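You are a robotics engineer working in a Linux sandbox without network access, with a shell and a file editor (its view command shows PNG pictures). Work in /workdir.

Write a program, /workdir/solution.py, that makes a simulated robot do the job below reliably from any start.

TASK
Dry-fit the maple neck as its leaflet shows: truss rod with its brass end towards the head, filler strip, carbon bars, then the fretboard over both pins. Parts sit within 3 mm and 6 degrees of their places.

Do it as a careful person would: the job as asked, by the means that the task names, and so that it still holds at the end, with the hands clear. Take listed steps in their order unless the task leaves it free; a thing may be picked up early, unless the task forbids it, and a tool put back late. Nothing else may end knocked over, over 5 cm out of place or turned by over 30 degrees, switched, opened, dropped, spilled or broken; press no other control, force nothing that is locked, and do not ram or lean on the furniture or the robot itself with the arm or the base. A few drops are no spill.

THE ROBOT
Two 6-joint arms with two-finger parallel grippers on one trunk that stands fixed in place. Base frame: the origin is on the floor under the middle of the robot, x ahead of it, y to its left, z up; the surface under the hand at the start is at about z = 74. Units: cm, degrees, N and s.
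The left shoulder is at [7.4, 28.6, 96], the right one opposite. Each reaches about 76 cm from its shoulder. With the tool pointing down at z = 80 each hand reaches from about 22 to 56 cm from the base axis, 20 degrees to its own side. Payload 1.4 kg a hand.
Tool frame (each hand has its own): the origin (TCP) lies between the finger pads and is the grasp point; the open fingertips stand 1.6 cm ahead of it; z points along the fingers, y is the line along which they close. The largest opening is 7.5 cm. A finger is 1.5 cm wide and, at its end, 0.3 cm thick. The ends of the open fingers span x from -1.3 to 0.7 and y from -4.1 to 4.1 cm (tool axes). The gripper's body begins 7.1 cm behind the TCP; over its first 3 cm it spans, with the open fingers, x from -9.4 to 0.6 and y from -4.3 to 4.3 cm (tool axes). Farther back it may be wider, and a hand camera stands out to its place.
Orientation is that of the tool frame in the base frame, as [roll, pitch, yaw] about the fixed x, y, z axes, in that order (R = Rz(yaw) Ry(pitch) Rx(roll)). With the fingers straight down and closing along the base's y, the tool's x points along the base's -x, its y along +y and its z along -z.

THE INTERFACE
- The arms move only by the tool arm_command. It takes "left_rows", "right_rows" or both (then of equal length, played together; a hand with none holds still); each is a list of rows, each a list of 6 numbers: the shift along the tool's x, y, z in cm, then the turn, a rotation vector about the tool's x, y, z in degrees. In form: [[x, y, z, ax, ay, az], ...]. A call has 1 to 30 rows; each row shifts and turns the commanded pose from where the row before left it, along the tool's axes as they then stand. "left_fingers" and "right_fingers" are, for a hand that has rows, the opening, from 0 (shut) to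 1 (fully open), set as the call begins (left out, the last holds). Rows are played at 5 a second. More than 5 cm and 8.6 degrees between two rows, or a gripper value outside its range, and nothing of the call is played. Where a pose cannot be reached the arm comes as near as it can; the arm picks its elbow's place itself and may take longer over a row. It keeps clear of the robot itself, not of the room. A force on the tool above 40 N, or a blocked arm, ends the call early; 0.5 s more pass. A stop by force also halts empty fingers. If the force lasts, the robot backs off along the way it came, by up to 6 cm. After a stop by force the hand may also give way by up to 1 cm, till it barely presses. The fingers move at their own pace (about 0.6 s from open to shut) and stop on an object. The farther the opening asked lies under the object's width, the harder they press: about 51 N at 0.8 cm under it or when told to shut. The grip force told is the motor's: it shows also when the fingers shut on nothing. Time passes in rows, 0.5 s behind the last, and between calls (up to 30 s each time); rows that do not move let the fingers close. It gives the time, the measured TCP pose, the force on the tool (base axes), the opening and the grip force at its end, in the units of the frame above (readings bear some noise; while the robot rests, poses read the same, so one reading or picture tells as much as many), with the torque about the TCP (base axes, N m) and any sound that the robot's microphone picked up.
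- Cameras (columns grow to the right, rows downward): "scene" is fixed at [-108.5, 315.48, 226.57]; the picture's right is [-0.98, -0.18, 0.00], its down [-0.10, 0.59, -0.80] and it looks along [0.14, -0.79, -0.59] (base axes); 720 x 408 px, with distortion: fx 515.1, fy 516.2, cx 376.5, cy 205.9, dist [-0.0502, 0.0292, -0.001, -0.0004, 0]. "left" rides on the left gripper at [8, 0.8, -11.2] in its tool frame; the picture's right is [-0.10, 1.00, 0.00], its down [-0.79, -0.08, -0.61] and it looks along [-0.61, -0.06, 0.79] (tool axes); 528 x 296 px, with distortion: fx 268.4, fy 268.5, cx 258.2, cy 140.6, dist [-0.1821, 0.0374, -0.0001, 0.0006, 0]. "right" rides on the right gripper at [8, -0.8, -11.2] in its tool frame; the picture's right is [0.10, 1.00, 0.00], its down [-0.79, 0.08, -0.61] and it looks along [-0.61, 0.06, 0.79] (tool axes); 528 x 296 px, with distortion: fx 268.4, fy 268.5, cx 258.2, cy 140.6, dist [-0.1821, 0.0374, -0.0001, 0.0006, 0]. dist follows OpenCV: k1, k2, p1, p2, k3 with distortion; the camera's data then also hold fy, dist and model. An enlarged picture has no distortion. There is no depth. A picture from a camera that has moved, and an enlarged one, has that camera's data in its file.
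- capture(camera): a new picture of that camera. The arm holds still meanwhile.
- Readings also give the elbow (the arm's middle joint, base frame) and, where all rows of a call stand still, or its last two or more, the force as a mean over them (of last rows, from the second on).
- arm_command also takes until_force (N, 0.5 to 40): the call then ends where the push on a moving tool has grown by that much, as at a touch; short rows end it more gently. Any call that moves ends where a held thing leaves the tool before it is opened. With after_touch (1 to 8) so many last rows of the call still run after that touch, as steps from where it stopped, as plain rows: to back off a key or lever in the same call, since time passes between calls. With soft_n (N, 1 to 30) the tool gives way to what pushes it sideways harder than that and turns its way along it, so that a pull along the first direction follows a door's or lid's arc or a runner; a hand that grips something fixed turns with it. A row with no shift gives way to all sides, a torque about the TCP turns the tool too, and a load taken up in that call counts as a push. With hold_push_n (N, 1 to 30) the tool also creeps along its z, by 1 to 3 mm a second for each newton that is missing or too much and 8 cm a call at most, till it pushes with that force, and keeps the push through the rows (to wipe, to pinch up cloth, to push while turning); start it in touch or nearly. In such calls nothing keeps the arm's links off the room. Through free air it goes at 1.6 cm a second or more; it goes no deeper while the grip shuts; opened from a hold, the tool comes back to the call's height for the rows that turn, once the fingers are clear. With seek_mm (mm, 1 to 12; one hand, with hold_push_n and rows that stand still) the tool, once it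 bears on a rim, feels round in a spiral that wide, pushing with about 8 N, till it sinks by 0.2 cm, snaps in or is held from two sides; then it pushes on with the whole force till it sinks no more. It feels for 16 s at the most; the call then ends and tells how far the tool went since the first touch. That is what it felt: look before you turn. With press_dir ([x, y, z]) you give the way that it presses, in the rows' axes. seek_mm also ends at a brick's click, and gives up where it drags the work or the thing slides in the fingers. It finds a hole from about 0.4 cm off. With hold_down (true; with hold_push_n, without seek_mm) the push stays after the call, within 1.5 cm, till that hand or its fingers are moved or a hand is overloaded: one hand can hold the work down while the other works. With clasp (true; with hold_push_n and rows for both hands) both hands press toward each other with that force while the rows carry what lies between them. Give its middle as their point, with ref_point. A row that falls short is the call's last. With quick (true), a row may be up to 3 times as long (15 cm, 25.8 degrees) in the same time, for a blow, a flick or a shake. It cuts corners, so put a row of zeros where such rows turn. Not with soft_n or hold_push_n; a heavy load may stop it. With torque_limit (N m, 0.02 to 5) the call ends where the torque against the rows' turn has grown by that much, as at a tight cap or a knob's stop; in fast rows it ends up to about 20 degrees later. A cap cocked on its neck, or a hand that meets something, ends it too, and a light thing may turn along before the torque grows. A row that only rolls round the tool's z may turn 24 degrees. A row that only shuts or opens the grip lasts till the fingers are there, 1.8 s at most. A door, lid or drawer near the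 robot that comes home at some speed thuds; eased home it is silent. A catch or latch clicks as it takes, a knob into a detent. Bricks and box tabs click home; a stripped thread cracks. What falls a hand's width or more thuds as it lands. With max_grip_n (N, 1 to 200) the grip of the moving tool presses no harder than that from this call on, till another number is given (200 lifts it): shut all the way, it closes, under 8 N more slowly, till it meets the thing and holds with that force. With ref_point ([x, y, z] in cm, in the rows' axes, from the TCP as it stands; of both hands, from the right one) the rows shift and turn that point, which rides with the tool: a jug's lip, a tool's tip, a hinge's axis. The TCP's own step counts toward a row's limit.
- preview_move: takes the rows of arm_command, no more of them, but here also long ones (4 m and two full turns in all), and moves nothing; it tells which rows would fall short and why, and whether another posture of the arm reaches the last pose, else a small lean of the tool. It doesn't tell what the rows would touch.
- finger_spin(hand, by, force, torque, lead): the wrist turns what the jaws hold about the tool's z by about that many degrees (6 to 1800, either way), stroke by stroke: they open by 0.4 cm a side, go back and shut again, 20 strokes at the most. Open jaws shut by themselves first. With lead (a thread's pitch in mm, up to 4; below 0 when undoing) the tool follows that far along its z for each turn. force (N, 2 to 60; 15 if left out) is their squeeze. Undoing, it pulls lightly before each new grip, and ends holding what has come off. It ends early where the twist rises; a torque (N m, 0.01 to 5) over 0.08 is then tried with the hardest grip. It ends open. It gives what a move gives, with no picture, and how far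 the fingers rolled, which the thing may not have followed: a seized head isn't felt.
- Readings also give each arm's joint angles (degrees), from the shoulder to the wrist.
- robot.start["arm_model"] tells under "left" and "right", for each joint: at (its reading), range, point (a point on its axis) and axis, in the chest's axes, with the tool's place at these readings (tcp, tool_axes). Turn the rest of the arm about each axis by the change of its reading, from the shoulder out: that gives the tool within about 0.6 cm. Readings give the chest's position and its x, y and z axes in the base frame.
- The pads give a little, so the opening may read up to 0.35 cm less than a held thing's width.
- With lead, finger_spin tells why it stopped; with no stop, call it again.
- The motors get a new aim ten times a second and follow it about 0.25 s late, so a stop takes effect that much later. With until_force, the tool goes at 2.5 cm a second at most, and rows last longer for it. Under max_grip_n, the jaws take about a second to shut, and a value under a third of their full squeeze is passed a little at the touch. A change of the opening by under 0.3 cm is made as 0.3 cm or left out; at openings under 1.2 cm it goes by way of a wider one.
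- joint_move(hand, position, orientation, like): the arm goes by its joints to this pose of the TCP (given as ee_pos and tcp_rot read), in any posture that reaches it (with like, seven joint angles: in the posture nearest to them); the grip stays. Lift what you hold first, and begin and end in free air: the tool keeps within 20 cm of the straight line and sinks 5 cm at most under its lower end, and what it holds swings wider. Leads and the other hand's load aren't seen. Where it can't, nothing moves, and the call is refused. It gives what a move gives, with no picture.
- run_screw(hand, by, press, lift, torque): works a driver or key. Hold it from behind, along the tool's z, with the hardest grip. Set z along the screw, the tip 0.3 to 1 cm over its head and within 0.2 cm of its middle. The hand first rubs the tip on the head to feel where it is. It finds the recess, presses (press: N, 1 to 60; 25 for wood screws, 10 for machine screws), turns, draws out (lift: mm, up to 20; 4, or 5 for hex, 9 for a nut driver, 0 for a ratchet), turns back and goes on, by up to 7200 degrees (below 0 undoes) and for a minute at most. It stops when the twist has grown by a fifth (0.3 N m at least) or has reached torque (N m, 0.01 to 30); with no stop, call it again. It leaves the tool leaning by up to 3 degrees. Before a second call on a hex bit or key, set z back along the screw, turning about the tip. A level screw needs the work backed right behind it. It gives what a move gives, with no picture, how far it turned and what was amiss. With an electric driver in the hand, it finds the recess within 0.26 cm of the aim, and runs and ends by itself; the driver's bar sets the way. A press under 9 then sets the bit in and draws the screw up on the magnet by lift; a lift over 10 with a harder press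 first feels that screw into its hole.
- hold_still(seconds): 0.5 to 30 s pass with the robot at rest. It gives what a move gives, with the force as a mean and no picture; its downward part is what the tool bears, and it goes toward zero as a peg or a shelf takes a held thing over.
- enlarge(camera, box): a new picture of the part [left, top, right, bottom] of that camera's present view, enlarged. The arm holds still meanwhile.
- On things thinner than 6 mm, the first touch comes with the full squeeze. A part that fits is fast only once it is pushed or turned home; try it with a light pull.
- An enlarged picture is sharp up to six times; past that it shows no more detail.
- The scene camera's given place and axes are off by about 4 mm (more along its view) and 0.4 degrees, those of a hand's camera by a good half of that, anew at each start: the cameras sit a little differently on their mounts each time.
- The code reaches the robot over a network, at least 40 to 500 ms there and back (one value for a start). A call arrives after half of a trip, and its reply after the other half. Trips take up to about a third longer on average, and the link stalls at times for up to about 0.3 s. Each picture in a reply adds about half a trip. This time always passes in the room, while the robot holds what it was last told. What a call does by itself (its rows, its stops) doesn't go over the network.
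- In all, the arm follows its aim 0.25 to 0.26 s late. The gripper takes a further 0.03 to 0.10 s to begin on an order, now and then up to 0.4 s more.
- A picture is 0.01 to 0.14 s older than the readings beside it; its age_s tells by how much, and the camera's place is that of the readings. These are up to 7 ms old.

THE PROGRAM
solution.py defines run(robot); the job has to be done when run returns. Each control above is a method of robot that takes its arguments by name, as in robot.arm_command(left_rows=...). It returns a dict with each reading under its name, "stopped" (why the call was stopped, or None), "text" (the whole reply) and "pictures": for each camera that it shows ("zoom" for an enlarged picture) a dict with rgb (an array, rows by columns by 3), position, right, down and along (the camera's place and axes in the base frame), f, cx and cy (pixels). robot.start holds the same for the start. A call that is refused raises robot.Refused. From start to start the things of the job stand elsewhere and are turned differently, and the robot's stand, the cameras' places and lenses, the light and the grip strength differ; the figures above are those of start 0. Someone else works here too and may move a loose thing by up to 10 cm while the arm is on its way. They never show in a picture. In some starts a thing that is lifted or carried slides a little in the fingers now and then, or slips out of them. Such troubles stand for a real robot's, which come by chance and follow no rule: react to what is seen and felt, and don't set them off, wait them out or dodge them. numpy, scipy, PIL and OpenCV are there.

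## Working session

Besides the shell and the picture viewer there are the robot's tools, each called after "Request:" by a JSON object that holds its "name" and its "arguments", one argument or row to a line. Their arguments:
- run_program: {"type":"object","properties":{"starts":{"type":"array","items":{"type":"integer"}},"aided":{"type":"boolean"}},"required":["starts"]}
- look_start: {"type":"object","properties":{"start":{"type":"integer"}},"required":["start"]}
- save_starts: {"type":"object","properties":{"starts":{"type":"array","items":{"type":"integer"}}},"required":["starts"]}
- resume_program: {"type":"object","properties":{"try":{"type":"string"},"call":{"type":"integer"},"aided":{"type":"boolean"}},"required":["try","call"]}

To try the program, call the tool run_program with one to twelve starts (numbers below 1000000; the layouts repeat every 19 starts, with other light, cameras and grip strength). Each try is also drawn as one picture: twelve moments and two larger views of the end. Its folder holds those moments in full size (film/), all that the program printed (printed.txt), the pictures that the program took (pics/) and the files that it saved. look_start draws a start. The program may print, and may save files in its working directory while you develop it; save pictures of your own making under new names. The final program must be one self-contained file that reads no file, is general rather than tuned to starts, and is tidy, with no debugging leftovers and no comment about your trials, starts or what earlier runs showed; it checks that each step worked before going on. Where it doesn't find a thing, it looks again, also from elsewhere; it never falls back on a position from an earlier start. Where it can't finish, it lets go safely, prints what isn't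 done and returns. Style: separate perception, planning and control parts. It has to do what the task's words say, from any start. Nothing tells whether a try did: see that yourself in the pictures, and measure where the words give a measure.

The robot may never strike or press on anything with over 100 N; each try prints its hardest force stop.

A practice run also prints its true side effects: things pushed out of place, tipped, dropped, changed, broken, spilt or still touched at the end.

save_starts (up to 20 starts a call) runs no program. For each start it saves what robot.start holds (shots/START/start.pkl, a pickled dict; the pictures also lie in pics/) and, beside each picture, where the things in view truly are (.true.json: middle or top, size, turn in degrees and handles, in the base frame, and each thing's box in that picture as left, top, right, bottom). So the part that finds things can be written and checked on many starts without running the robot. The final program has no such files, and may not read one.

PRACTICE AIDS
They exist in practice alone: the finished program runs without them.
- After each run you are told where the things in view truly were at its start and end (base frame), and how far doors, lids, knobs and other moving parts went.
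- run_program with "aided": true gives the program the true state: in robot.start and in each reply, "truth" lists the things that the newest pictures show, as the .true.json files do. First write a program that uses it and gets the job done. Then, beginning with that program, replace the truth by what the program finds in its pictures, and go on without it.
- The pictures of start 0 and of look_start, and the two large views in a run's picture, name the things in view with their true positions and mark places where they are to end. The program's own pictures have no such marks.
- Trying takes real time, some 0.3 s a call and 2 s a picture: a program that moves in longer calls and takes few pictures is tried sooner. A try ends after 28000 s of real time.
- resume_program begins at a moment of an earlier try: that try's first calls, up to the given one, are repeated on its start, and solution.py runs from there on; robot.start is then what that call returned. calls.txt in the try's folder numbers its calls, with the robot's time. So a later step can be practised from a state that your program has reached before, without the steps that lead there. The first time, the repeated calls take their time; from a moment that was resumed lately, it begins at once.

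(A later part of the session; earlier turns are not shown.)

View /workdir/v/a.png

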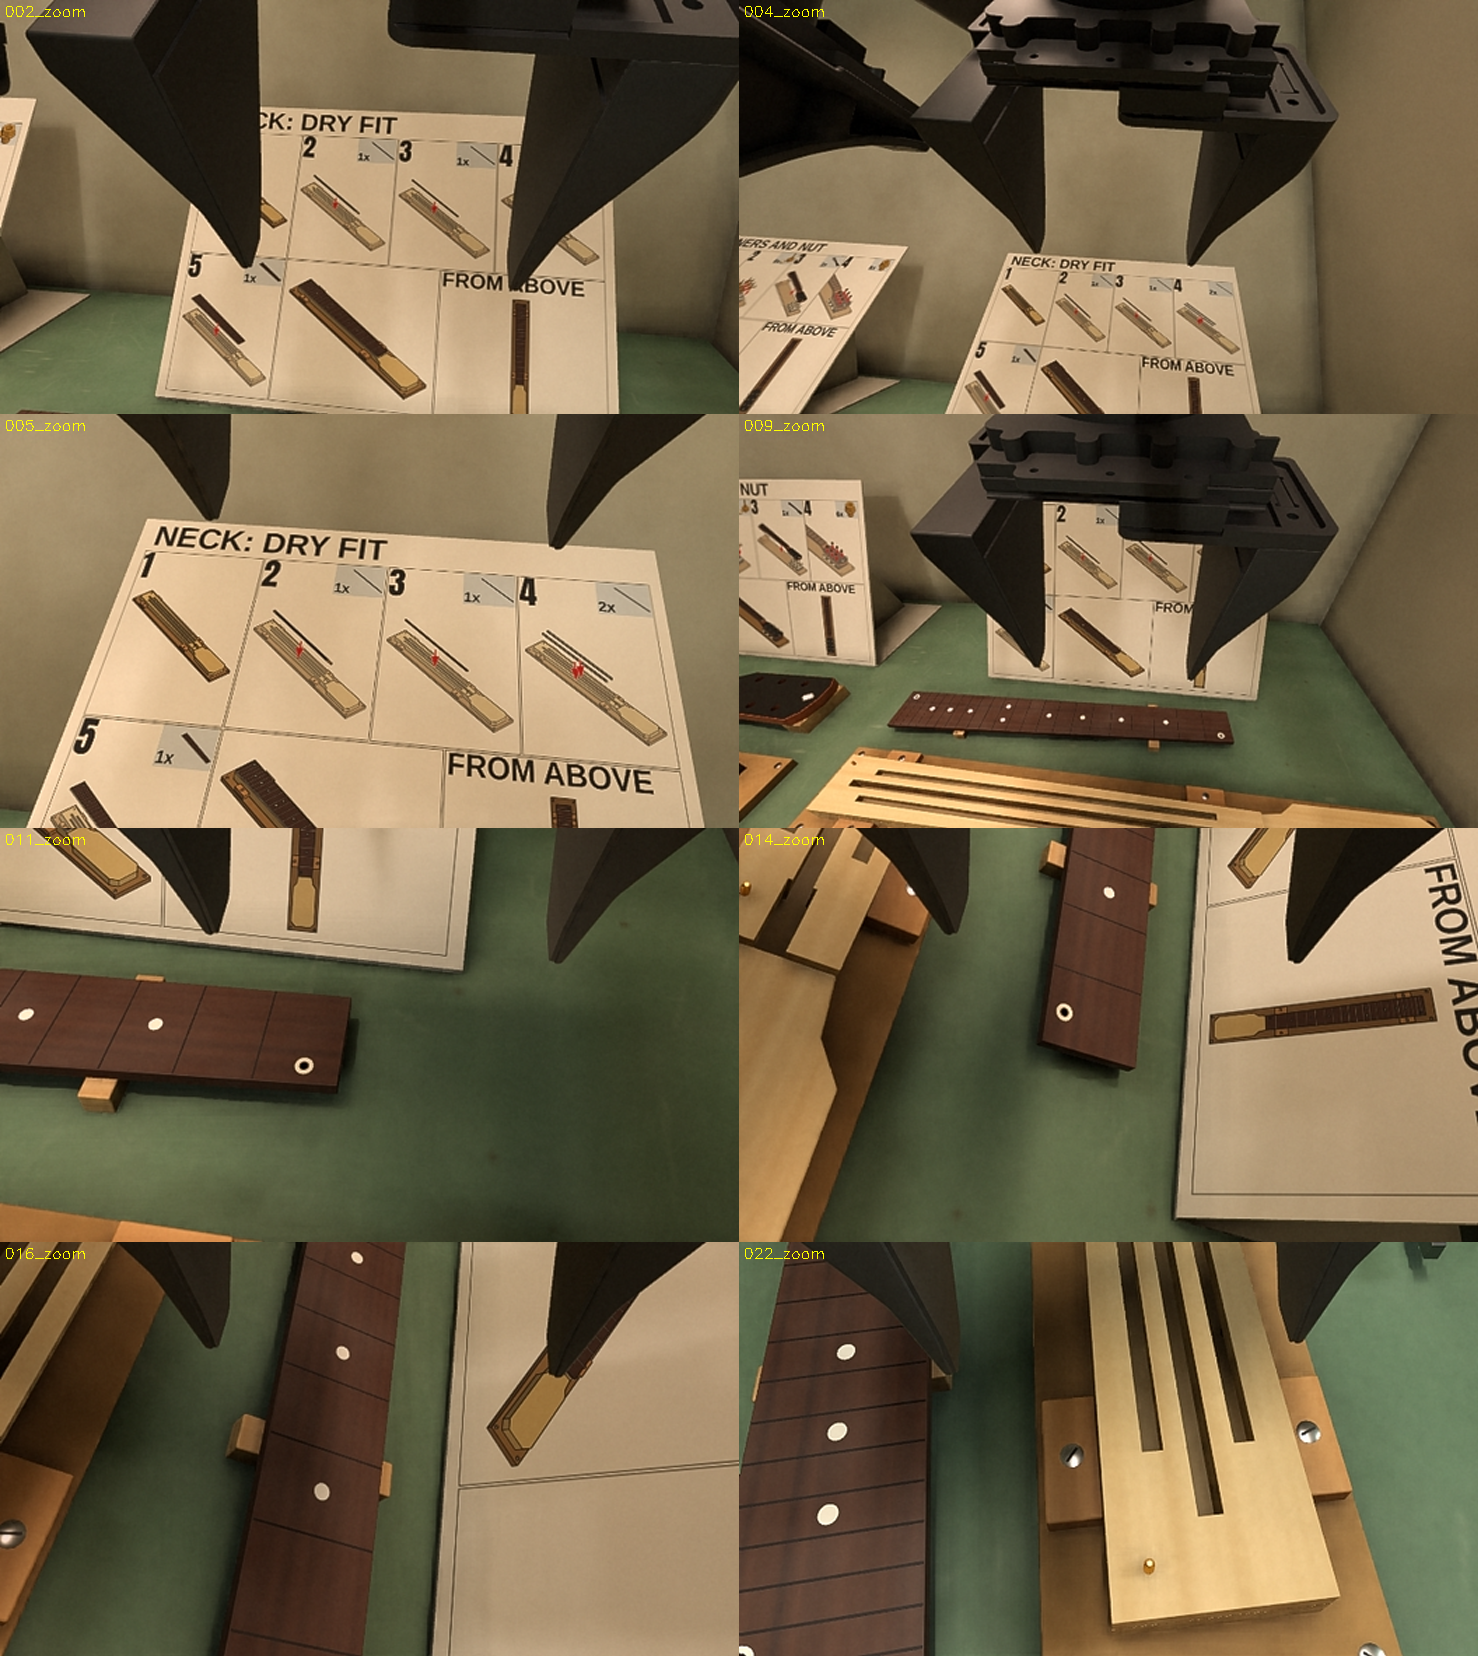

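```bash
cd /workdir; mkdir -p dev; cat > dev/kin.py <<'E'
import numpy as np
from scipy.spatial.transform import Rotation as Rot
def rotv(v):
    v=np.asarray(v,float); a=np.linalg.norm(v)
    if a<1e-12: return np.eye(3)
    k=v/a; K=np.array([[0,-k[2],k[1]],[k[2],0,-k[0]],[-k[1],k[0],0]])
    return np.eye(3)+np.sin(a)*K+(1-np.cos(a))*K@K
def logR(R): return Rot.from_matrix(R).as_rotvec()
def T_(R,p):
    T=np.eye(4);T[:3,:3]=R;T[:3,3]=p;return T
def inv(T):
    return T_(T[:3,:3].T,-T[:3,:3].T@T[:3,3])
IDX=[0,1,3,4,5,6]
class Kin:
    def __init__(s,st,h):
        m=st['arm_model'][h]; c=np.array([0,0,96.])
        s.q0=np.radians(m['at'])[IDX]; s.lim=np.radians(m['range'])[IDX]
        s.p=np.array(m['point'])[IDX]+c; s.a=np.array(m['axis'])[IDX]; s.a/=np.linalg.norm(s.a,axis=1)[:,None]
        s.T0=T_(Rot.from_matrix(np.array(m['tool_axes']).T).as_matrix(),np.array(m['tcp'])+c)
    def fk(s,q,jac=False):
        T=np.eye(4);P=[];A=[]
        for p,a,d in zip(s.p,s.a,q-s.q0):
            P.append(T[:3,:3]@p+T[:3,3]);A.append(T[:3,:3]@a)
            R=rotv(a*d);T=T@T_(R,p-R@p)
        T=T@s.T0
        if not jac: return T
        A=np.array(A);P=np.array(P)
        return T,np.vstack([np.cross(A,T[:3,3]-P).T,A.T]),P
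    def ik(s,T,q=None,it=60):
        q=(s.q0 if q is None else q).copy(); W=np.array([1,1,1,20,20,20.])
        for i in range(it):
            F,J,_=s.fk(q,True)
            e=np.r_[T[:3,3]-F[:3,3],logR(T[:3,:3]@F[:3,:3].T)]*W
            if np.linalg.norm(e)<1e-3:break
            J=J*W[:,None]
            d=np.linalg.solve(J.T@J+1.0*np.eye(6),J.T@e); d*=min(1,0.4/np.abs(d).max())
            q=np.clip(q+d,s.lim[:,0],s.lim[:,1]); q[2]=max(q[2],np.radians(15))
        return q,np.linalg.norm(e)
def tool(yaw,pitch=0,roll=0):
    "yaw: direction the camera looks to (-tool x); pitch>0 fingers lean toward that direction; roll about it"
    r=np.radians
    return rotv([0,0,r(yaw)])@rotv([r(roll),0,0])@rotv([0,-r(pitch),0])@np.diag([-1.,1,-1])
E
cat > dev/t1.py <<'E'
import pickle,sys; sys.path.insert(0,'dev')
from kin import *
st=pickle.load(open('shots/0/start.pkl','rb'))
K={h:Kin(st,h) for h in('left','right')}
T=K['left'].fk(np.radians([22.5, 40.4, 81.0, 58.4, 89.8, -67.5])); print(T[:3,3],Rot.from_matrix(T[:3,:3]).as_euler('xyz',True))
T=K['right'].fk(np.radians([37.0, 4.2,98.6, 48.5, 109.5, 31.8])); print(T[:3,3],Rot.from_matrix(T[:3,:3]).as_euler('xyz',True))
for h in K:
    k=K[h]; T,J,P=k.fk(np.radians([0,0,90,76.2,90,0]),True); print(h,P.round(2),J[3:].T.round(3),T.round(3),sep='\n')
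k=K['right']
for pos in ([54,-15,78],[54,-8,78],[54,0,78],[56,-10,78],[60,-10,77],[65.9,-14.7,77],[64.7,0,77],[24.5,-10,77],[24.3,-17,77],[29,2.4,77]):
  print(pos)
  for yaw in (90,-90):
    for pitch in (-45,-30,-15,0,15,30,45):
        for roll in (0,5,10,15,20,25,30,35):
            q,e=k.ik(T_(tool(yaw,pitch,-roll*np.sign(yaw)*-1),pos))
            if e<0.01: print('   ',yaw,pitch,roll,np.degrees(q).round(0), tool(yaw,pitch,roll*np.sign(yaw))[:,2].round(2)); break
E
python3 dev/t1.py
```

```text
[45.91709539 17.81279216 84.41641927] [179.8912375    0.26332422  89.99867285]
[ 37.83852018 -10.22032871 100.03244305] [ 179.70628679   34.22308651 -179.91818545]
left
[[  6.    30.    91.91]
 [  8.    30.    96.  ]
 [  8.    29.99 122.4 ]
 [ 32.5   29.99 128.4 ]
 [ 38.1   30.   122.16]
 [ 35.11  30.   117.79]]
[[ 0.     0.    -1.   ]
 [-0.     1.     0.   ]
 [-0.     1.    -0.   ]
 [-0.     1.    -0.   ]
 [ 0.971  0.     0.239]
 [-0.239 -0.     0.971]]
[[ -0.971   0.      0.239  33.952]
 [  0.      1.      0.     29.999]
 [ -0.239   0.     -0.971 104.016]
 [  0.      0.      0.      1.   ]]
right
[[  6.   -30.    91.91]
 [  8.   -30.    96.  ]
 [  8.   -30.   122.4 ]
 [ 32.5  -30.   128.4 ]
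 [ 38.1  -29.99 122.15]
 [ 35.11 -30.   117.79]]
[[ 0.     0.     1.   ]
 [-0.     1.     0.   ]
 [-0.     1.    -0.   ]
 [-0.     1.     0.   ]
 [-0.971 -0.    -0.238]
 [ 0.239  0.    -0.971]]
[[ -0.971  -0.      0.239  33.962]
 [ -0.      1.      0.    -29.999]
 [ -0.239   0.     -0.971 104.01 ]
 [  0.      0.      0.      1.   ]]
[54, -15, 78]
    90 0 0 [ 22.  70.  41.  69.  90. -68.] [ 0.  0. -1.]
    90 15 0 [ 17.  61.  56.  58.  76. -72.] [ 0.    0.26 -0.97]
    90 30 0 [ 12.  58.  65.  50.  61. -76.] [ 0.    0.5  -0.87]
    90 45 0 [  8.  58.  69.  46.  45. -79.] [ 0.    0.71 -0.71]
    -90 -45 0 [ 0. 66. 68. 46. 45. 90.] [-0.    0.71 -0.71]
    -90 -30 0 [ 3. 61. 68. 48. 60. 94.] [-0.    0.5  -0.87]
    -90 -15 0 [ 8. 59. 66. 53. 75. 98.] [-0.    0.26 -0.97]
    -90 0 0 [ 12.  60.  60.  60.  90. 102.] [ 0.  0. -1.]
    -90 15 0 [ 17.  66.  48.  71. 104. 108.] [ 0.   -0.26 -0.97]
[54, -8, 78]
    90 15 0 [ 25.  70.  39.  64.  76. -65.] [ 0.    0.26 -0.97]
    90 30 0 [ 20.  62.  57.  50.  62. -67.] [ 0.    0.5  -0.87]
    90 45 0 [ 16.  59.  67.  39.  47. -69.] [ 0.    0.71 -0.71]
    -90 -45 0 [  8.  65.  70.  36.  46. 102.] [-0.    0.71 -0.71]
    -90 -30 0 [ 12.  62.  67.  44.  61. 103.] [-0.    0.5  -0.87]
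    -90 -15 0 [ 16.  62.  60.  54.  76. 106.] [-0.    0.26 -0.97]
    -90 0 0 [ 20.  67.  47.  66.  90. 110.] [ 0.  0. -1.]
[54, 0, 78]
    90 30 0 [ 28.  73.  35.  57.  64. -58.] [ 0.    0.5  -0.87]
    90 45 0 [ 24.  64.  58.  36.  50. -58.] [ 0.    0.71 -0.71]
    -90 -45 0 [ 17.  67.  67.  30.  48. 114.] [-0.    0.71 -0.71]
    -90 -30 0 [ 20.  67.  58.  44.  62. 113.] [-0.    0.5  -0.87]
    -90 -15 0 [ 24.  71.  43.  60.  76. 115.] [-0.    0.26 -0.97]
[56, -10, 78]
    90 15 0 [ 22.  79.  21.  74.  76. -68.] [ 0.    0.26 -0.97]
    90 30 0 [ 17.  67.  47.  56.  61. -70.] [ 0.    0.5  -0.87]
    90 45 0 [ 13.  64.  58.  46.  46. -72.] [ 0.    0.71 -0.71]
    -90 -45 0 [ 6. 70. 60. 45. 45. 98.] [-0.    0.71 -0.71]
    -90 -30 0 [  9.  67.  57.  51.  60. 100.] [-0.    0.5  -0.87]
    -90 -15 0 [ 13.  67.  50.  59.  75. 103.] [-0.    0.26 -0.97]
    -90 0 0 [ 17.  73.  35.  72.  90. 107.] [ 0.  0. -1.]
[60, -10, 77]
[65.9, -14.7, 77]
[64.7, 0, 77]
[24.5, -10, 77]
    90 -45 0 [ 62.  63.  82.  76. 109. -21.] [-0.   -0.71 -0.71]
    90 -30 0 [ 60.  49.  98.  59. 104. -27.] [-0.   -0.5  -0.87]
    90 -15 0 [ 57.  37. 112.  44.  98. -32.] [-0.   -0.26 -0.97]
    90 0 0 [ 53.  26. 125.  29.  90. -37.] [ 0.  0. -1.]
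    90 15 0 [ 47.  18. 137.  14.  80. -42.] [ 0.    0.26 -0.97]
    90 30 0 [ 40.  13. 148.  -1.  67. -46.] [ 0.    0.5  -0.87]
    90 45 0 [ 32.  14. 157. -18.  53. -49.] [ 0.    0.71 -0.71]
    -90 -45 0 [ 15.  33. 159. -27.  47. 111.] [-0.    0.71 -0.71]
    -90 -30 0 [ 23.  21. 157. -10.  63. 116.] [-0.    0.5  -0.87]
    -90 -15 15 [ 27.  24. 138.  25.  70. 118.] [-0.25  0.26 -0.93]
    -90 0 30 [ 30.  37. 116.  54.  75. 117.] [-0.5  -0.   -0.87]
[24.3, -17, 77]
    90 -45 0 [ 57.  53. 104.  62. 113. -25.] [-0.   -0.71 -0.71]
    90 -30 0 [ 54.  40. 117.  48. 107. -32.] [-0.   -0.5  -0.87]
    90 -15 0 [ 50.  28. 128.  35. 100. -39.] [-0.   -0.26 -0.97]
    90 0 0 [ 44.  18. 139.  23.  90. -46.] [ 0.  0. -1.]
    90 15 0 [ 35.  10. 148.  13.  78. -54.] [ 0.    0.26 -0.97]
    90 30 0 [ 25.   7. 155.   4.  63. -62.] [ 0.    0.5  -0.87]
    90 45 0 [ 13.  10. 159.  -2.  47. -71.] [ 0.    0.71 -0.71]
    -90 -45 0 [ -6.  33. 154.  -2.  45.  82.] [-0.    0.71 -0.71]
    -90 -30 0 [  3.  20. 157.   1.  60.  93.] [-0.    0.5  -0.87]
    -90 -15 0 [ 14.  11. 156.   9.  75. 104.] [-0.    0.26 -0.97]
    -90 0 0 [ 25.   9. 151.  20.  90. 115.] [ 0.  0. -1.]
    -90 15 20 [ 28.  28. 126.  51.  94. 117.] [-0.33 -0.26 -0.91]
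    -90 30 35 [ 32.  46. 105.  73.  99. 116.] [-0.5  -0.5  -0.71]
[29, 2.4, 77]
    90 -15 0 [ 61.  62.  64.  68.  97. -28.] [-0.   -0.26 -0.97]
    90 0 0 [ 58.  48.  86.  46.  90. -32.] [ 0.  0. -1.]
    90 15 0 [ 55.  38. 104.  26.  81. -34.] [ 0.    0.26 -0.97]
    90 30 0 [ 50.  31. 119.   6.  71. -36.] [ 0.    0.5  -0.87]
    90 45 0 [ 46.  29. 131. -16.  61. -34.] [ 0.    0.71 -0.71]
```

```bash
cd /workdir; cat > dev/lib.py <<'E'
import pickle,time
from kin import *
def pose(r,h):
    return T_(Rot.from_euler('xyz', r[h+'_tcp_rot'], degrees=True).as_matrix(),np.array(r[h+'_ee_pos']))
def rows_between(A,B,step=3,turn=7):
    rv=logR(A[:3,:3].T@B[:3,:3]); d=B[:3,3]-A[:3,3]
    n=max(1,int(np.ceil(max(np.linalg.norm(d)/step,np.degrees(np.linalg.norm(rv))/turn))))
    rows=[];R=A[:3,:3]
    for i in range(n):
        rows.append([float(x) for x in np.r_[R.T@d/n,np.degrees(rv)/n]]); R=R@rotv(rv/n)
    return rows
class Dev:
    def __init__(s,robot):
        s.robot=robot; s.r=robot.start; s.log=[]; s.cmd={h:pose(s.r,h) for h in('left','right')}
        s.K={h:Kin(robot.start,h) for h in s.cmd} if 'arm_model' in robot.start else None
    def go(s,h,T,step=3,quiet=False,**k):
        if s.K is not None:
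            q,e=s.K[h].ik(T,np.radians(s.r[h+'_joint angles'])[IDX])
            if e>0.05: print('UNREACH',h,T[:3,3]); return None
        rows=rows_between(s.cmd[h],T,step)
        for i in range(0,len(rows),30):
            s.r=s.robot.arm_command(**{h+'_rows':rows[i:i+30]},**k)
        s.cmd[h]=T
        if not quiet: s.show(h)
        return s.r
    def show(s,h,tag='go'):
        P=pose(s.r,h);T=s.cmd[h];r=s.r
        print(tag,h,T[:3,3].round(2),'err',(P[:3,3]-T[:3,3]).round(2),np.degrees(logR(P[:3,:3]@T[:3,:3].T)).round(2),'q',np.array(r[h+'_joint angles'])[IDX],'F',r[h+'_ft_force'],'gap',r[h+'_finger_gap'],r[h+'_finger_force'],r['stopped'],r['clock'],r.get('sound',''))
    def pic(s,h,box=None,tag=''):
        r=s.robot.capture(camera=h) if box is None else s.robot.enlarge(camera=h,box=box)
        p=list(r['pictures'].values())[0]
        s.log.append(dict(pic=p,hand=h,tag=tag,box=box,r={k:v for k,v in s.r.items() if k!='pictures'},truth=r.get('truth'),cmd=s.cmd[h].copy()))
        return p
    def save(s):
        pickle.dump(s.log,open('log.pkl','wb'))
E
cat > solution.py <<'E'
import sys; sys.path.insert(0,'/workdir/dev')
from lib import *
def run(robot):
    d=Dev(robot)
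    B=[140,0,380,135]; B2=[100,0,420,180]
    d.go('left',T_(tool(0),[30,25,98]))
    d.go('right',T_(tool(90),[42,-20,97])); d.pic('right'); d.pic('right',B2)
    for y,z,p in [(-34,88,0),(-27,84,0),(-22,82,0),(-22,84,15),(-12,83,0),(-2,83,10),(6,84,25),(10,86,40)]:
        if d.go('right',T_(tool(90,p),[45,y,z])): d.pic('right'); d.pic('right',B2)
    d.go('right',T_(tool(0,10),[42,10,90]))
    for y in (10,0,-12,-25):
        if d.go('right',T_(tool(0,0),[42,y,84])): d.pic('right'); d.pic('right',B2)
    for x,y,p in [(54,-22,20),(54,-10,30),(30,-30,0),(30,-22,0),(30,-10,0),(30,5,0)]:
        if d.go('right',T_(tool(0,p),[x,y,85])): d.pic('right'); d.pic('right',B2)
    d.go('right',T_(tool(0),[30,-35,98]))
    d.go('left',T_(tool(-90),[42,18,97])); d.pic('left'); d.pic('left',B2)
    for y,z,p in [(20,88,0),(16,83,0),(13,81,0),(14,83,15),(4,83,0),(-6,83,20),(-12,86,40)]:
        if d.go('left',T_(tool(-90,p),[44,y,z])): d.pic('left'); d.pic('left',B2)
    d.go('left',T_(tool(-30,10),[42,5,90]))
    for x,y,p in [(42,18,0),(54,20,20),(54,8,30),(30,12,0)]:
        if d.go('left',T_(tool(0,p),[x,y,85])): d.pic('left'); d.pic('left',B2)
    d.save()
    T=T_(tool(-90),[44,5,84]); d.go('left',T)
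    for k in range(3): d.go('left',T)
    for ax in range(3):
        for sg in (1,-1):
            for k in range(6):
                T=T.copy(); T[ax,3]+=sg*0.08; d.go('left',T)
    for sg in (1,-1):
        for k in range(6):
            T=T.copy(); T[:3,:3]=rotv([0,0,np.radians(0.2*sg)])@T[:3,:3]; d.go('left',T)
E
```

```text
(no output)
```

Request:
{"name": "run_program", "arguments": {
  "starts": [0],
  "aided": true
}}

```text
start 0: the program ran to its end; ended at 115 s after 145 calls; force stops 0; side effects: none; picture: runs/004_start0/film.png
truly, at the start (base frame, cm): truss rod middle [30.7, -10.5, 75.7], turned -96.0 degrees; mahogany filler strip middle [24.7, -9.8, 75.5], turned -96.0 degrees; carbon bar middle [27.7, -10.3, 75.7], turned -96.0 degrees; carbon bar middle [33.6, -11.7, 75.7], turned -96.0 degrees; slotted fretboard middle [56.1, 0.8, 75.5], turned -87.0 degrees; strip rest middle [29.2, -10.0, 74.7], turned -96.0 degrees; tuner bushing middle [26.5, 35.5, 75.6], turned -5.0 degrees; fretboard rest middle [56.1, 0.8, 74.6], turned -87.0 degrees; tuner bushing middle [26.5, 38.7, 75.6], turned -22.0 degrees; tuner bushing middle [26.5, 41.9, 75.6], turned -39.0 degrees; bushing block middle [26.5, 43.5, 74.8], turned -90.0 degrees; slotted bone nut middle [31.8, 43.5, 74.5], turned -86.0 degrees
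truly, at the end (base frame, cm): truss rod middle [30.7, -10.5, 75.7], turned -96.0 degrees; mahogany filler strip middle [24.7, -9.8, 75.5], turned -96.0 degrees; carbon bar middle [27.7, -10.3, 75.7], turned -96.0 degrees; carbon bar middle [33.6, -11.7, 75.7], turned -96.0 degrees; slotted fretboard middle [56.1, 0.8, 75.5], turned -87.0 degrees; fretboard rest middle [56.1, 0.8, 74.6], turned -87.0 degrees; strip rest middle [29.2, -10.0, 74.7], turned -96.0 degrees; neck leaflet middle [72.6, -6.2, 87.3], turned -90.0 degrees; tuner bushing middle [26.5, 35.5, 75.6], turned -5.0 degrees; slotted bone nut middle [31.8, 43.5, 74.5], turned -86.0 degrees; bushing block middle [26.5, 43.5, 74.8], turned -90.0 degrees
1 None 100.5 
go left [44.    5.   84.32] err [ 0.13  0.2  -0.33] [ 0.2 -0.1  0.3] q [ 37.5  53.3  59.1  67.6  90.2 -52.2] F [-0.9, 0.3, 0.1] gap 7.5 0.0 None 101.3 
go left [44.    5.   84.24] err [ 0.18  0.17 -0.23] [ 0.1 -0.2  0.3] q [ 37.5  53.2  59.1  67.5  90.2 -52.2] F [4.2, -2.8, 0.5] gap 7.5 0.1 None 102.1 
go left [44.    5.   84.16] err [ 0.18  0.23 -0.2 ] [ 0.2 -0.1  0.4] q [ 37.4  53.3  59.1  67.6  90.2 -52.2] F [-3.4, 2.3, -0.4] gap 7.5 0.1 None 102.9 
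go left [44.    5.   84.08] err [ 0.16  0.13 -0.11] [ 0.1 -0.2  0.3] q [ 37.5  53.3  59.1  67.5  90.2 -52.2] F [-0.8, 1.3, 0.6] gap 7.5 0.2 None 103.8 
go left [44.  5. 84.] err [ 0.18  0.17 -0.02] [ 0.2 -0.1  0.3] q [ 37.5  53.3  59.2  67.5  90.2 -52.2] F [0.4, -0.5, 0.5] gap 7.5 0.1 None 104.6 
go left [44.  5. 84.] err [ 0.18  0.17 -0.02] [ 0.2 -0.1  0.1] q [ 37.5  53.3  59.2  67.5  90.2 -52.2] F [1.1, 0.0, 0.7] gap 7.5 0.1 None 105.4 
go left [44.  5. 84.] err [ 0.2   0.18 -0.03] [ 0.1 -0.2 -0.1] q [ 37.5  53.3  59.2  67.5  90.2 -52.2] F [1.0, -0.1, 0.9] gap 7.5 0.1 None 106.2 
go left [44.  5. 84.] err [ 0.16  0.12 -0.03] [ 0.2 -0.2 -0.3] q [ 37.6  53.3  59.2  67.5  90.3 -52.1] F [0.2, 0.2, 1.1] gap 7.5 0.1 None 107.0 
go left [44.  5. 84.] err [ 0.12  0.12 -0.03] [ 0.2 -0.2 -0.1] q [ 37.6  53.3  59.1  67.5  90.3 -51.8] F [0.7, 0.2, 0.3] gap 7.5 0.0 None 107.9 
go left [44.  5. 84.] err [ 0.13  0.11 -0.03] [ 0.2 -0.2 -0.3] q [ 37.6  53.3  59.2  67.5  90.3 -51.8] F [1.2, -0.3, 0.3] gap 7.5 0.1 None 108.7 
go left [44.  5. 84.] err [0.13 0.09 0.01] [ 0.11 -0.3  -0.3 ] q [ 37.6  53.3  59.1  67.5  90.3 -51.5] F [2.1, -1.0, -0.1] gap 7.5 0.1 None 109.5 
go left [44.  5. 84.] err [0.11 0.1  0.  ] [ 0.2 -0.2 -0.1] q [ 37.6  53.3  59.1  67.5  90.3 -51.5] F [-2.0, 1.6, 0.5] gap 7.5 0.1 None 110.3 
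go left [44.  5. 84.] err [0.11 0.1  0.  ] [ 0.2 -0.2  0.1] q [ 37.6  53.3  59.1  67.5  90.3 -51.5] F [-0.9, 0.9, 0.1] gap 7.5 0.1 None 111.2 
go left [44.  5. 84.] err [0.16 0.04 0.05] [ 0.1 -0.3  0.2] q [ 37.6  53.3  58.9  67.6  90.3 -51.6] F [0.7, 0.4, 0.2] gap 7.5 0.0 None 112.0 
go left [44.  5. 84.] err [0.14 0.05 0.04] [ 0.1 -0.2  0.4] q [ 37.6  53.3  58.9  67.7  90.2 -51.6] F [-0.3, 1.2, 0.2] gap 7.5 0.0 None 112.8 
go left [44.  5. 84.] err [0.14 0.05 0.04] [ 0.1 -0.2  0.6] q [ 37.6  53.3  58.9  67.7  90.2 -51.6] F [-0.3, 0.9, 0.7] gap 7.5 0.1 None 113.6 
go left [44.  5. 84.] err [0.14 0.05 0.04] [ 0.1 -0.2  0.8] q [ 37.6  53.3  58.9  67.7  90.2 -51.6] F [-0.8, 1.0, 0.7] gap 7.5 0.1 None 114.5
```

```bash
cd /workdir; cut -c1-170 runs/004_start0/printed.txt; cat > dev/ml.py <<'E'
import sys,cv2,numpy as np,pickle
# ml.py log out cols scale idx...
L=pickle.load(open(sys.argv[1],'rb'));out=sys.argv[2]; cols=int(sys.argv[3]); sc=float(sys.argv[4]); idx=eval(sys.argv[5]) if len(sys.argv)>5 else range(len(L))
ims=[]
for k in idx:
    if k>=len(L): break
    im=L[k]['pic']['rgb'][::-1,::-1,::-1].copy()
    im=cv2.resize(im,None,fx=sc,fy=sc,interpolation=cv2.INTER_CUBIC if sc>=1 else cv2.INTER_AREA)
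    cv2.putText(im,f"{k} {L[k]['hand'][0]} {L[k]['tag']}",(4,16),0,0.5,(0,255,255),1); ims.append(im)
H=max(i.shape[0] for i in ims);W=max(i.shape[1] for i in ims)
M=np.zeros((H*((len(ims)+cols-1)//cols),W*cols,3),np.uint8)
for k,i in enumerate(ims): M[k//cols*H:k//cols*H+i.shape[0],k%cols*W:k%cols*W+i.shape[1]]=i
cv2.imwrite(out,M); print(len(L))
E
python3 dev/ml.py runs/004_start0/log.pkl v/a.png 3 1 "range(1,37,2)"; python3 dev/ml.py runs/004_start0/log.pkl v/b.png 3 1 "range(37,70,2)"
```

```text
go left [30. 25. 98.] err [-0.02 -0.3  -0.11] [-0.   0.6  0.1] q [ 10.5   4.1 100.7  75.8  89.9  10.6] F [2.6, -1.3, 1.1] gap 7.5 0.2 None 2.0 
go right [ 42. -20.  97.] err [-0.14 -0.08  0.09] [ 0.6 -0.1 -0.5] q [ 21.5  25.4  75.4  78.9  89.5 -67.9] F [-5.7, -2.5, -1.9] gap 7.5 0.1 None 5.2 
go right [ 45. -34.  88.] err [0.07 0.25 0.47] [ 0.2 -0.5 -0.1] q [  0.9  28.4  90.7  60.3  89.8 -89.1] F [-2.7, 1.7, 1.0] gap 7.5 0.1 None 7.4 
go right [ 45. -27.  84.] err [ 0.16 -0.09  0.54] [ 0.4 -0.5  0.4] q [ 10.4  32.6  93.6  53.2  89.7 -79.9] F [0.6, -1.0, 1.8] gap 7.5 0.0 None 8.9 
go right [ 45. -22.  82.] err [-0.64 -0.27  0.23] [0.2 0.7 0.4] q [ 17.4  36.6  92.9  51.2  89.6 -73. ] F [-2.1, -1.2, 0.2] gap 7.5 0.1 None 10.3 
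go right [ 45. -22.  84.] err [-0.07  0.05 -0.33] [-0.7   0.58 -0.35] q [ 11.9  33.1  93.6  50.8  75.9 -77.4] F [3.6, 1.0, 0.0] gap 7.5 0.1 None 11.9 
go right [ 45. -12.  83.] err [-0.01  0.03  0.4 ] [ 0.7 -0.2  0.1] q [ 29.7  44.8  75.7  59.   89.4 -60.4] F [-6.7, -4.1, -0.2] gap 7.5 0.1 None 13.6 
go right [45. -2. 83.] err [ 0.04 -0.17  0.51] [-0.4  -0.89  0.25] q [ 37.2  52.5  60.6  60.4  82.8 -52.7] F [-8.8, -7.2, -0.8] gap 7.5 0.1 None 15.4 
go right [45.  6. 84.] err [-0.01 -0.39  0.52] [-0.6  -0.27  0.07] q [ 40.1  55.1  54.3  54.2  71.8 -47.4] F [-7.7, -6.1, -0.6] gap 7.5 0.1 None 16.9 
go right [45. 10. 86.] err [-0.05 -0.35 -1.05] [-1.3   0.62  0.11] q [ 39.9  52.3  62.5  38.4  60.9 -42.9] F [-0.7, -1.0, -0.7] gap 7.5 0.0 None 18.5 
UNREACH right [42. 10. 90.]
UNREACH right [42. 10. 84.]
go right [42.  0. 84.] err [-0.12  0.39  0.49] [ 0.8 -0.4  0.6] q [36.9 60.4 44.5 74.3 89.6 36.3] F [0.5, 1.2, 0.0] gap 7.5 0.0 None 22.3 
go right [ 42. -12.  84.] err [-0.17  0.15 -0.35] [-0.1  0.9 -0.5] q [24.1 44.1 76.6 60.2 89.8 24.6] F [6.2, 2.7, -0.3] gap 7.5 0.1 None 24.1 
go right [ 42. -25.  84.] err [-0.14  0.15 -0.26] [-0.1  1.  -0.4] q [ 7.2 36.4 89.7 54.9 90.   7.7] F [6.2, 1.6, -0.8] gap 7.5 0.1 None 26.0 
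go right [ 54. -22.  85.] err [-0.34 -0.03  0.36] [0.28 0.3  0.3 ] q [ 9.7 42.7 74.7 43.1 92.9  8.9] F [2.9, 0.5, 0.7] gap 7.5 0.0 None 28.3 
go right [ 54. -10.  85.] err [-0.11 -0.02  0.51] [0.17 0.4  0.3 ] q [ 24.6  43.2  75.7  33.7 101.6  21.5] F [2.5, 0.1, 1.7] gap 7.5 0.2 None 30.1 
go right [ 30. -30.  85.] err [ 0.36  0.05 -0.16] [-0.4 -0.3 -0.1] q [  0.4  11.  123.8  44.9  90.4   0.5] F [4.6, 1.6, -1.3] gap 7.5 0.0 None 33.2 
go right [ 30. -22.  85.] err [-0.01 -0.28  0.04] [-0.1 -0.6  0.2] q [ 15.4  11.9 122.2  45.4  90.2  15.2] F [-2.0, -1.2, -0.5] gap 7.5 0.1 None 34.8 
go right [ 30. -10.  85.] err [ 0.05 -0.15  0.17] [ 0.3 -0.5  0.1] q [ 34.9  21.9 108.3  49.1  90.   34.9] F [-3.6, -4.4, 0.3] gap 7.5 0.0 None 36.5 
go right [30.  5. 85.] err [ 0.18 -0.16  0.28] [ 0.6 -0.3  0.1] q [50.6 43.7 73.2 62.4 89.9 50.5] F [-5.0, -6.8, -0.8] gap 7.5 0.0 None 38.5 
go right [ 30. -35.  98.] err [-0.02 -0.06 -0.13] [-0.7 -0.2 -0.4] q [ -9.8   3.2 101.5  75.   90.6  -9.4] F [-2.0, 1.2, -3.0] gap 7.5 0.1 None 42.5 
go left [42. 18. 97.] err [0.05 0.14 0.22] [-0.5 -0.7  0.7] q [ 24.2  27.3  72.3  79.6  89.9 -65.1] F [-3.2, 0.9, -1.2] gap 7.5 0.0 None 45.9 
go left [44. 20. 88.] err [-0.09 -0.15  0.49] [-0.3 -0.5  0.1] q [ 20.9  31.6  85.7  62.1  89.9 -68.9] F [-0.8, -0.3, 1.6] gap 7.5 0.1 None 47.6 
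go left [44. 16. 83.] err [0.03 0.27 0.3 ] [-0.2  0.  -0.2] q [ 25.4  39.   86.1  54.8  89.8 -64.7] F [-3.1, 2.2, 1.4] gap 7.5 0.0 None 49.2 
go left [44. 13. 81.] err [-0.23  0.31  0.29] [ 0.   0.5 -0.2] q [ 29.1  43.5  83.1  53.8  89.8 -61.1] F [-4.6, 3.4, 0.8] gap 7.5 0.1 None 50.6 
go left [44. 14. 83.] err [-0.25  0.   -0.58] [1.09 1.07 0.33] q [ 23.1  36.5  91.1  47.7  76.8 -65.9] F [-0.9, -1.6, -0.5] gap 7.5 0.1 None 52.1 
go left [44.  4. 83.] err [ 0.16 -0.11  0.39] [-1.  -0.3 -0.5] q [ 38.5  54.7  57.7  66.8  89.4 -52. ] F [-7.6, 8.7, 0.1] gap 7.5 0.0 None 54.1 
go left [44. -6. 83.] err [0.16 0.52 0.68] [ 0.5  -0.57  0.  ] q [ 41.9  57.1  52.   57.2  76.  -46.6] F [2.8, -1.4, 0.5] gap 7.5 0.1 None 56.1 
go left [ 44. -12.  86.] err [ 0.22  0.4  -0.91] [1.1  0.31 0.25] q [ 42.1  53.6  60.1  38.   62.1 -40.4] F [7.2, -5.5, 0.2] gap 7.5 0.1 None 57.7 
go left [42.  5. 90.] err [-0.35 -0.19 -1.18] [ 0.45  1.36 -0.85] q [35.  41.  68.9 61.5 90.3  4.1] F [-5.2, 2.3, -3.1] gap 7.5 0.0 None 60.7 
go left [42. 18. 85.] err [ 0.16  0.05 -0.09] [ 0.4  0.1 -0.6] q [16.6 38.4 83.3 58.6 90.3 16. ] F [1.9, -0.8, 0.2] gap 7.5 0.0 None 62.4 
go left [54. 20. 85.] err [-0.48 -0.36  0.42] [-0.47  0.5  -0.07] q [12.5 43.6 73.  44.3 93.7 11.9] F [-7.5, 0.4, -1.4] gap 7.5 0.0 None 64.3 
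go left [54.  8. 85.] err [-0.37  0.1   0.22] [-0.35  0.6  -0.4 ] q [ 26.7  45.   72.9  35.2 102.3  23.5] F [-8.3, 5.3, -1.1] gap 7.5 0.0 None 66.1 
go left [30. 12. 85.] err [ 0.37  0.15 -0.26] [ 0.3 -0.4 -0.2] q [ 32.1  21.1 110.6  48.1  90.4  31.9] F [5.1, -2.5, -1.5] gap 7.5 0.0 None 68.8 
go left [44.  5. 84.] err [0.2  0.24 0.32] [-0.39 -0.8   0.9 ] q [ 37.4  52.1  60.4  66.6  90.2 -51.7] F [-9.2, 6.4, -0.1] gap 7.5 0.0 None 72.5 
go left [44.  5. 84.] err [0.19 0.2  0.32] [-0.29 -0.8   0.8 ] q [ 37.4  52.1  60.4  66.6  90.3 -51.8] F [-4.9, 4.7, -1.0] gap 7.5 0.0 None 73.4 
go left [44.  5. 84.] err [0.19 0.19 0.32] [-0.29 -0.8   0.8 ] q [ 37.5  52.1  60.4  66.6  90.3 -51.8] F [-4.9, 4.4, 0.1] gap 7.5 0.1 None 74.2 
go left [44.  5. 84.] err [0.19 0.19 0.32] [-0.29 -0.8   0.8 ] q [ 37.5  52.1  60.4  66.6  90.3 -51.8] F [-4.9, 3.3, -0.1] gap 7.5 0.0 None 75.0 
go left [44.08  5.   84.  ] err [0.17 0.12 0.43] [-0.39 -0.9   0.8 ] q [ 37.4  52.2  59.9  66.9  90.2 -51.8] F [-4.2, 2.9, -0.6] gap 7.5 0.1 None 75.8 
go left [44.16  5.   84.  ] err [0.27 0.13 0.38] [-0.39 -0.9   0.8 ] q [ 37.3  52.7  59.2  67.1  90.2 -51.8] F [-9.1, 6.1, -1.1] gap 7.5 0.1 None 76.7 
go left [44.24  5.   84.  ] err [0.16 0.03 0.37] [-0.39 -0.9   0.7 ] q [ 37.4  52.7  59.2  67.2  90.2 -51.8] F [-4.6, 3.7, -0.7] gap 7.5 0.0 None 77.5 
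go left [44.32  5.   84.  ] err [ 0.13 -0.01  0.32] [-0.4 -0.9  0.6] q [ 37.5  53.   58.8  67.3  90.2 -52. ] F [-5.1, 5.7, -0.9] gap 7.5 0.0 None 78.3 
go left [44.4  5.  84. ] err [ 0.17 -0.04  0.37] [-0.4 -0.9  0.6] q [ 37.4  53.2  58.2  67.6  90.2 -52. ] F [-5.7, 4.3, -0.6] gap 7.5 0.1 None 79.1 
go left [44.48  5.   84.  ] err [ 0.14 -0.08  0.32] [-0.39 -1.    0.6 ] q [ 37.4  53.4  58.   67.6  90.2 -52. ] F [-4.0, 3.1, -0.5] gap 7.5 0.0 None 79.9 
go left [44.4  5.  84. ] err [ 0.23 -0.07  0.32] [-0.39 -1.    0.6 ] q [ 37.4  53.4  58.   67.6  90.2 -52. ] F [-5.6, 4.2, -0.7] gap 7.5 0.0 None 80.8 
go left [44.32  5.   84.  ] err [ 0.32 -0.09  0.33] [-0.49 -1.    0.6 ] q [ 37.4  53.4  57.9  67.6  90.2 -52. ] F [-2.6, 0.5, -0.4] gap 7.5 0.1 None 81.6 
go left [44.24  5.   84.  ] err [ 0.41 -0.14  0.33] [-0.49 -1.    0.6 ] q [ 37.4  53.4  57.9  67.6  90.2 -52. ] F [0.0, 0.1, 0.4] gap 7.5 0.0 None 82.4 
go left [44.16  5.   84.  ] err [ 0.48 -0.13  0.33] [-0.49 -1.    0.6 ] q [ 37.4  53.4  57.9  67.6  90.2 -52. ] F [-0.5, 0.8, 0.5] gap 7.5 0.0 None 83.2 
go left [44.08  5.   84.  ] err [ 0.36 -0.01  0.17] [-0.2 -0.7  0.6] q [ 37.5  53.4  58.4  67.5  90.2 -52. ] F [1.5, -1.1, 1.0] gap 7.5 0.0 None 84.0 
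go left [44.  5. 84.] err [0.3  0.08 0.04] [ 0.  -0.4  0.6] q [ 37.5  53.4  58.7  67.5  90.2 -52. ] F [2.7, -2.5, 1.5] gap 7.5 0.1 None 84.9 
go left [44.    5.08 84.  ] err [0.29 0.   0.03] [ 0.  -0.4  0.6] q [ 37.5  53.4  58.7  67.6  90.2 -52. ] F [2.3, -0.6, 0.3] gap 7.5 0.0 None 85.7 
go left [44.    5.16 84.  ] err [ 0.04  0.19 -0.33] [0.5 0.2 0.6] q [ 37.4  53.4  59.6  67.5  90.2 -52. ] F [3.9, -3.1, 1.3] gap 7.5 0.1 None 86.5 
go left [44.    5.24 84.  ] err [ 0.03  0.12 -0.33] [0.5 0.3 0.6] q [ 37.4  53.4  59.6  67.5  90.2 -52. ] F [3.6, -2.5, 0.9] gap 7.5 0.0 None 87.3 
go left [44.    5.32 84.  ] err [ 0.03  0.13 -0.37] [0.6 0.3 0.6] q [ 37.4  53.4  59.7  67.5  90.2 -52.1] F [4.1, -3.1, 0.2] gap 7.5 0.0 None 88.2 
go left [44.   5.4 84. ] err [-0.07  0.21 -0.53] [0.7 0.6 0.7] q [ 37.2  53.4  60.1  67.4  90.2 -52.1] F [5.9, -4.4, 0.7] gap 7.5 0.1 None 89.0 
go left [44.    5.48 84.  ] err [-0.22  0.25 -0.69] [1.   0.9  0.51] q [ 37.2  53.3  60.8  67.2  90.2 -52.2] F [5.1, -3.4, 0.2] gap 7.5 0.0 None 89.8 
go left [44.   5.4 84. ] err [-0.25  0.3  -0.71] [1.   0.9  0.51] q [ 37.3  53.3  60.8  67.2  90.2 -52.2] F [1.7, -0.8, -0.2] gap 7.5 0.1 None 90.6 
go left [44.    5.32 84.  ] err [-0.24  0.39 -0.71] [1.   0.9  0.51] q [ 37.3  53.3  60.8  67.2  90.2 -52.2] F [1.2, -0.8, -1.2] gap 7.5 0.1 None 91.4 
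go left [44.    5.24 84.  ] err [-0.3   0.38 -0.68] [1.   0.9  0.41] q [ 37.4  53.3  60.7  67.2  90.2 -52.2] F [-1.5, 2.5, -1.6] gap 7.5 0.0 None 92.3 
go left [44.    5.16 84.  ] err [-0.29  0.45 -0.67] [1.   0.9  0.41] q [ 37.4  53.3  60.7  67.2  90.2 -52.2] F [-0.7, 0.6, -1.2] gap 7.5 0.0 None 93.1 
go left [44.    5.08 84.  ] err [-0.21  0.43 -0.57] [0.8 0.6 0.4] q [ 37.5  53.3  60.5  67.2  90.2 -52.2] F [-2.9, 1.5, -1.4] gap 7.5 0.0 None 93.9 
go left [44.  5. 84.] err [-0.01  0.36 -0.39] [0.5 0.3 0.4] q [ 37.5  53.3  60.   67.2  90.2 -52.2] F [-2.1, 1.5, -1.4] gap 7.5 0.1 None 94.7 
go left [44.    5.   84.08] err [-0.01  0.34 -0.46] [0.5 0.3 0.3] q [ 37.5  53.3  60.   67.2  90.2 -52.2] F [-3.0, 2.8, -0.2] gap 7.5 0.0 None 95.5 
go left [44.    5.   84.16] err [ 0.1   0.24 -0.39] [0.3 0.  0.3] q [ 37.5  53.3  59.6  67.3  90.2 -52.2] F [0.2, 0.1, -1.1] gap 7.5 0.1 None 96.4 
go left [44.    5.   84.24] err [ 0.09  0.25 -0.47] [0.3 0.  0.3] q [ 37.5  53.3  59.6  67.3  90.2 -52.2] F [-2.4, 1.6, -1.0] gap 7.5 0.1 None 97.2 
go left [44.    5.   84.32] err [ 0.14  0.16 -0.42] [ 0.2 -0.1  0.3] q [ 37.5  53.3  59.3  67.5  90.2 -52.1] F [-0.7, 1.3, -1.1] gap 7.5 0.0 None 98.0 
go left [44.   5.  84.4] err [ 0.11  0.19 -0.46] [0.3 0.  0.3] q [ 37.5  53.3  59.2  67.6  90.2 -52.2] F [-1.8, 2.5, -1.0] gap 7.5 0.1 None 98.8 
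go left [44.    5.   84.48] err [ 0.12  0.22 -0.48] [0.2 0.  0.3] q [ 37.5  53.3  59.2  67.7  90.2 -52.2] F [-2.4, 2.4, -1.5] gap 7.5 0.1 None 99.6 
go left [44.   5.  84.4] err [ 0.15  0.16 -0.39] [ 0.1 -0.2  0.3] q [ 37.5  53.2  59.2  67.5  90.2 -52.2] F [2.8, -1.9, -1.1] gap 7.5 0.1 None 100.5 
go left [44.    5.   84.32] err [ 0.13  0.2  -0.33] [ 0.2 -0.1  0.3] q [ 37.5  53.3  59.1  67.6  90.2 -52.2] F [-0.9, 0.3, 0.1] gap 7.5 0.0 None 101.3 
go left [44.    5.   84.24] err [ 0.18  0.17 -0.23] [ 0.1 -0.2  0.3] q [ 37.5  53.2  59.1  67.5  90.2 -52.2] F [4.2, -2.8, 0.5] gap 7.5 0.1 None 102.1 
go left [44.    5.   84.16] err [ 0.18  0.23 -0.2 ] [ 0.2 -0.1  0.4] q [ 37.4  53.3  59.1  67.6  90.2 -52.2] F [-3.4, 2.3, -0.4] gap 7.5 0.1 None 102.9 
go left [44.    5.   84.08] err [ 0.16  0.13 -0.11] [ 0.1 -0.2  0.3] q [ 37.5  53.3  59.1  67.5  90.2 -52.2] F [-0.8, 1.3, 0.6] gap 7.5 0.2 None 103.8 
go left [44.  5. 84.] err [ 0.18  0.17 -0.02] [ 0.2 -0.1  0.3] q [ 37.5  53.3  59.2  67.5  90.2 -52.2] F [0.4, -0.5, 0.5] gap 7.5 0.1 None 104.6 
go left [44.  5. 84.] err [ 0.18  0.17 -0.02] [ 0.2 -0.1  0.1] q [ 37.5  53.3  59.2  67.5  90.2 -52.2] F [1.1, 0.0, 0.7] gap 7.5 0.1 None 105.4 
go left [44.  5. 84.] err [ 0.2   0.18 -0.03] [ 0.1 -0.2 -0.1] q [ 37.5  53.3  59.2  67.5  90.2 -52.2] F [1.0, -0.1, 0.9] gap 7.5 0.1 None 106.2 
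go left [44.  5. 84.] err [ 0.16  0.12 -0.03] [ 0.2 -0.2 -0.3] q [ 37.6  53.3  59.2  67.5  90.3 -52.1] F [0.2, 0.2, 1.1] gap 7.5 0.1 None 107.0 
go left [44.  5. 84.] err [ 0.12  0.12 -0.03] [ 0.2 -0.2 -0.1] q [ 37.6  53.3  59.1  67.5  90.3 -51.8] F [0.7, 0.2, 0.3] gap 7.5 0.0 None 107.9 
go left [44.  5. 84.] err [ 0.13  0.11 -0.03] [ 0.2 -0.2 -0.3] q [ 37.6  53.3  59.2  67.5  90.3 -51.8] F [1.2, -0.3, 0.3] gap 7.5 0.1 None 108.7 
go left [44.  5. 84.] err [0.13 0.09 0.01] [ 0.11 -0.3  -0.3 ] q [ 37.6  53.3  59.1  67.5  90.3 -51.5] F [2.1, -1.0, -0.1] gap 7.5 0.1 None 109.5 
go left [44.  5. 84.] err [0.11 0.1  0.  ] [ 0.2 -0.2 -0.1] q [ 37.6  53.3  59.1  67.5  90.3 -51.5] F [-2.0, 1.6, 0.5] gap 7.5 0.1 None 110.3 
go left [44.  5. 84.] err [0.11 0.1  0.  ] [ 0.2 -0.2  0.1] q [ 37.6  53.3  59.1  67.5  90.3 -51.5] F [-0.9, 0.9, 0.1] gap 7.5 0.1 None 111.2 
go left [44.  5. 84.] err [0.16 0.04 0.05] [ 0.1 -0.3  0.2] q [ 37.6  53.3  58.9  67.6  90.3 -51.6] F [0.7, 0.4, 0.2] gap 7.5 0.0 None 112.0 
go left [44.  5. 84.] err [0.14 0.05 0.04] [ 0.1 -0.2  0.4] q [ 37.6  53.3  58.9  67.7  90.2 -51.6] F [-0.3, 1.2, 0.2] gap 7.5 0.0 None 112.8 
go left [44.  5. 84.] err [0.14 0.05 0.04] [ 0.1 -0.2  0.6] q [ 37.6  53.3  58.9  67.7  90.2 -51.6] F [-0.3, 0.9, 0.7] gap 7.5 0.1 None 113.6 
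go left [44.  5. 84.] err [0.14 0.05 0.04] [ 0.1 -0.2  0.8] q [ 37.6  53.3  58.9  67.7  90.2 -51.6] F [-0.8, 1.0, 0.7] gap 7.5 0.1 None 114.5 
60
60
```

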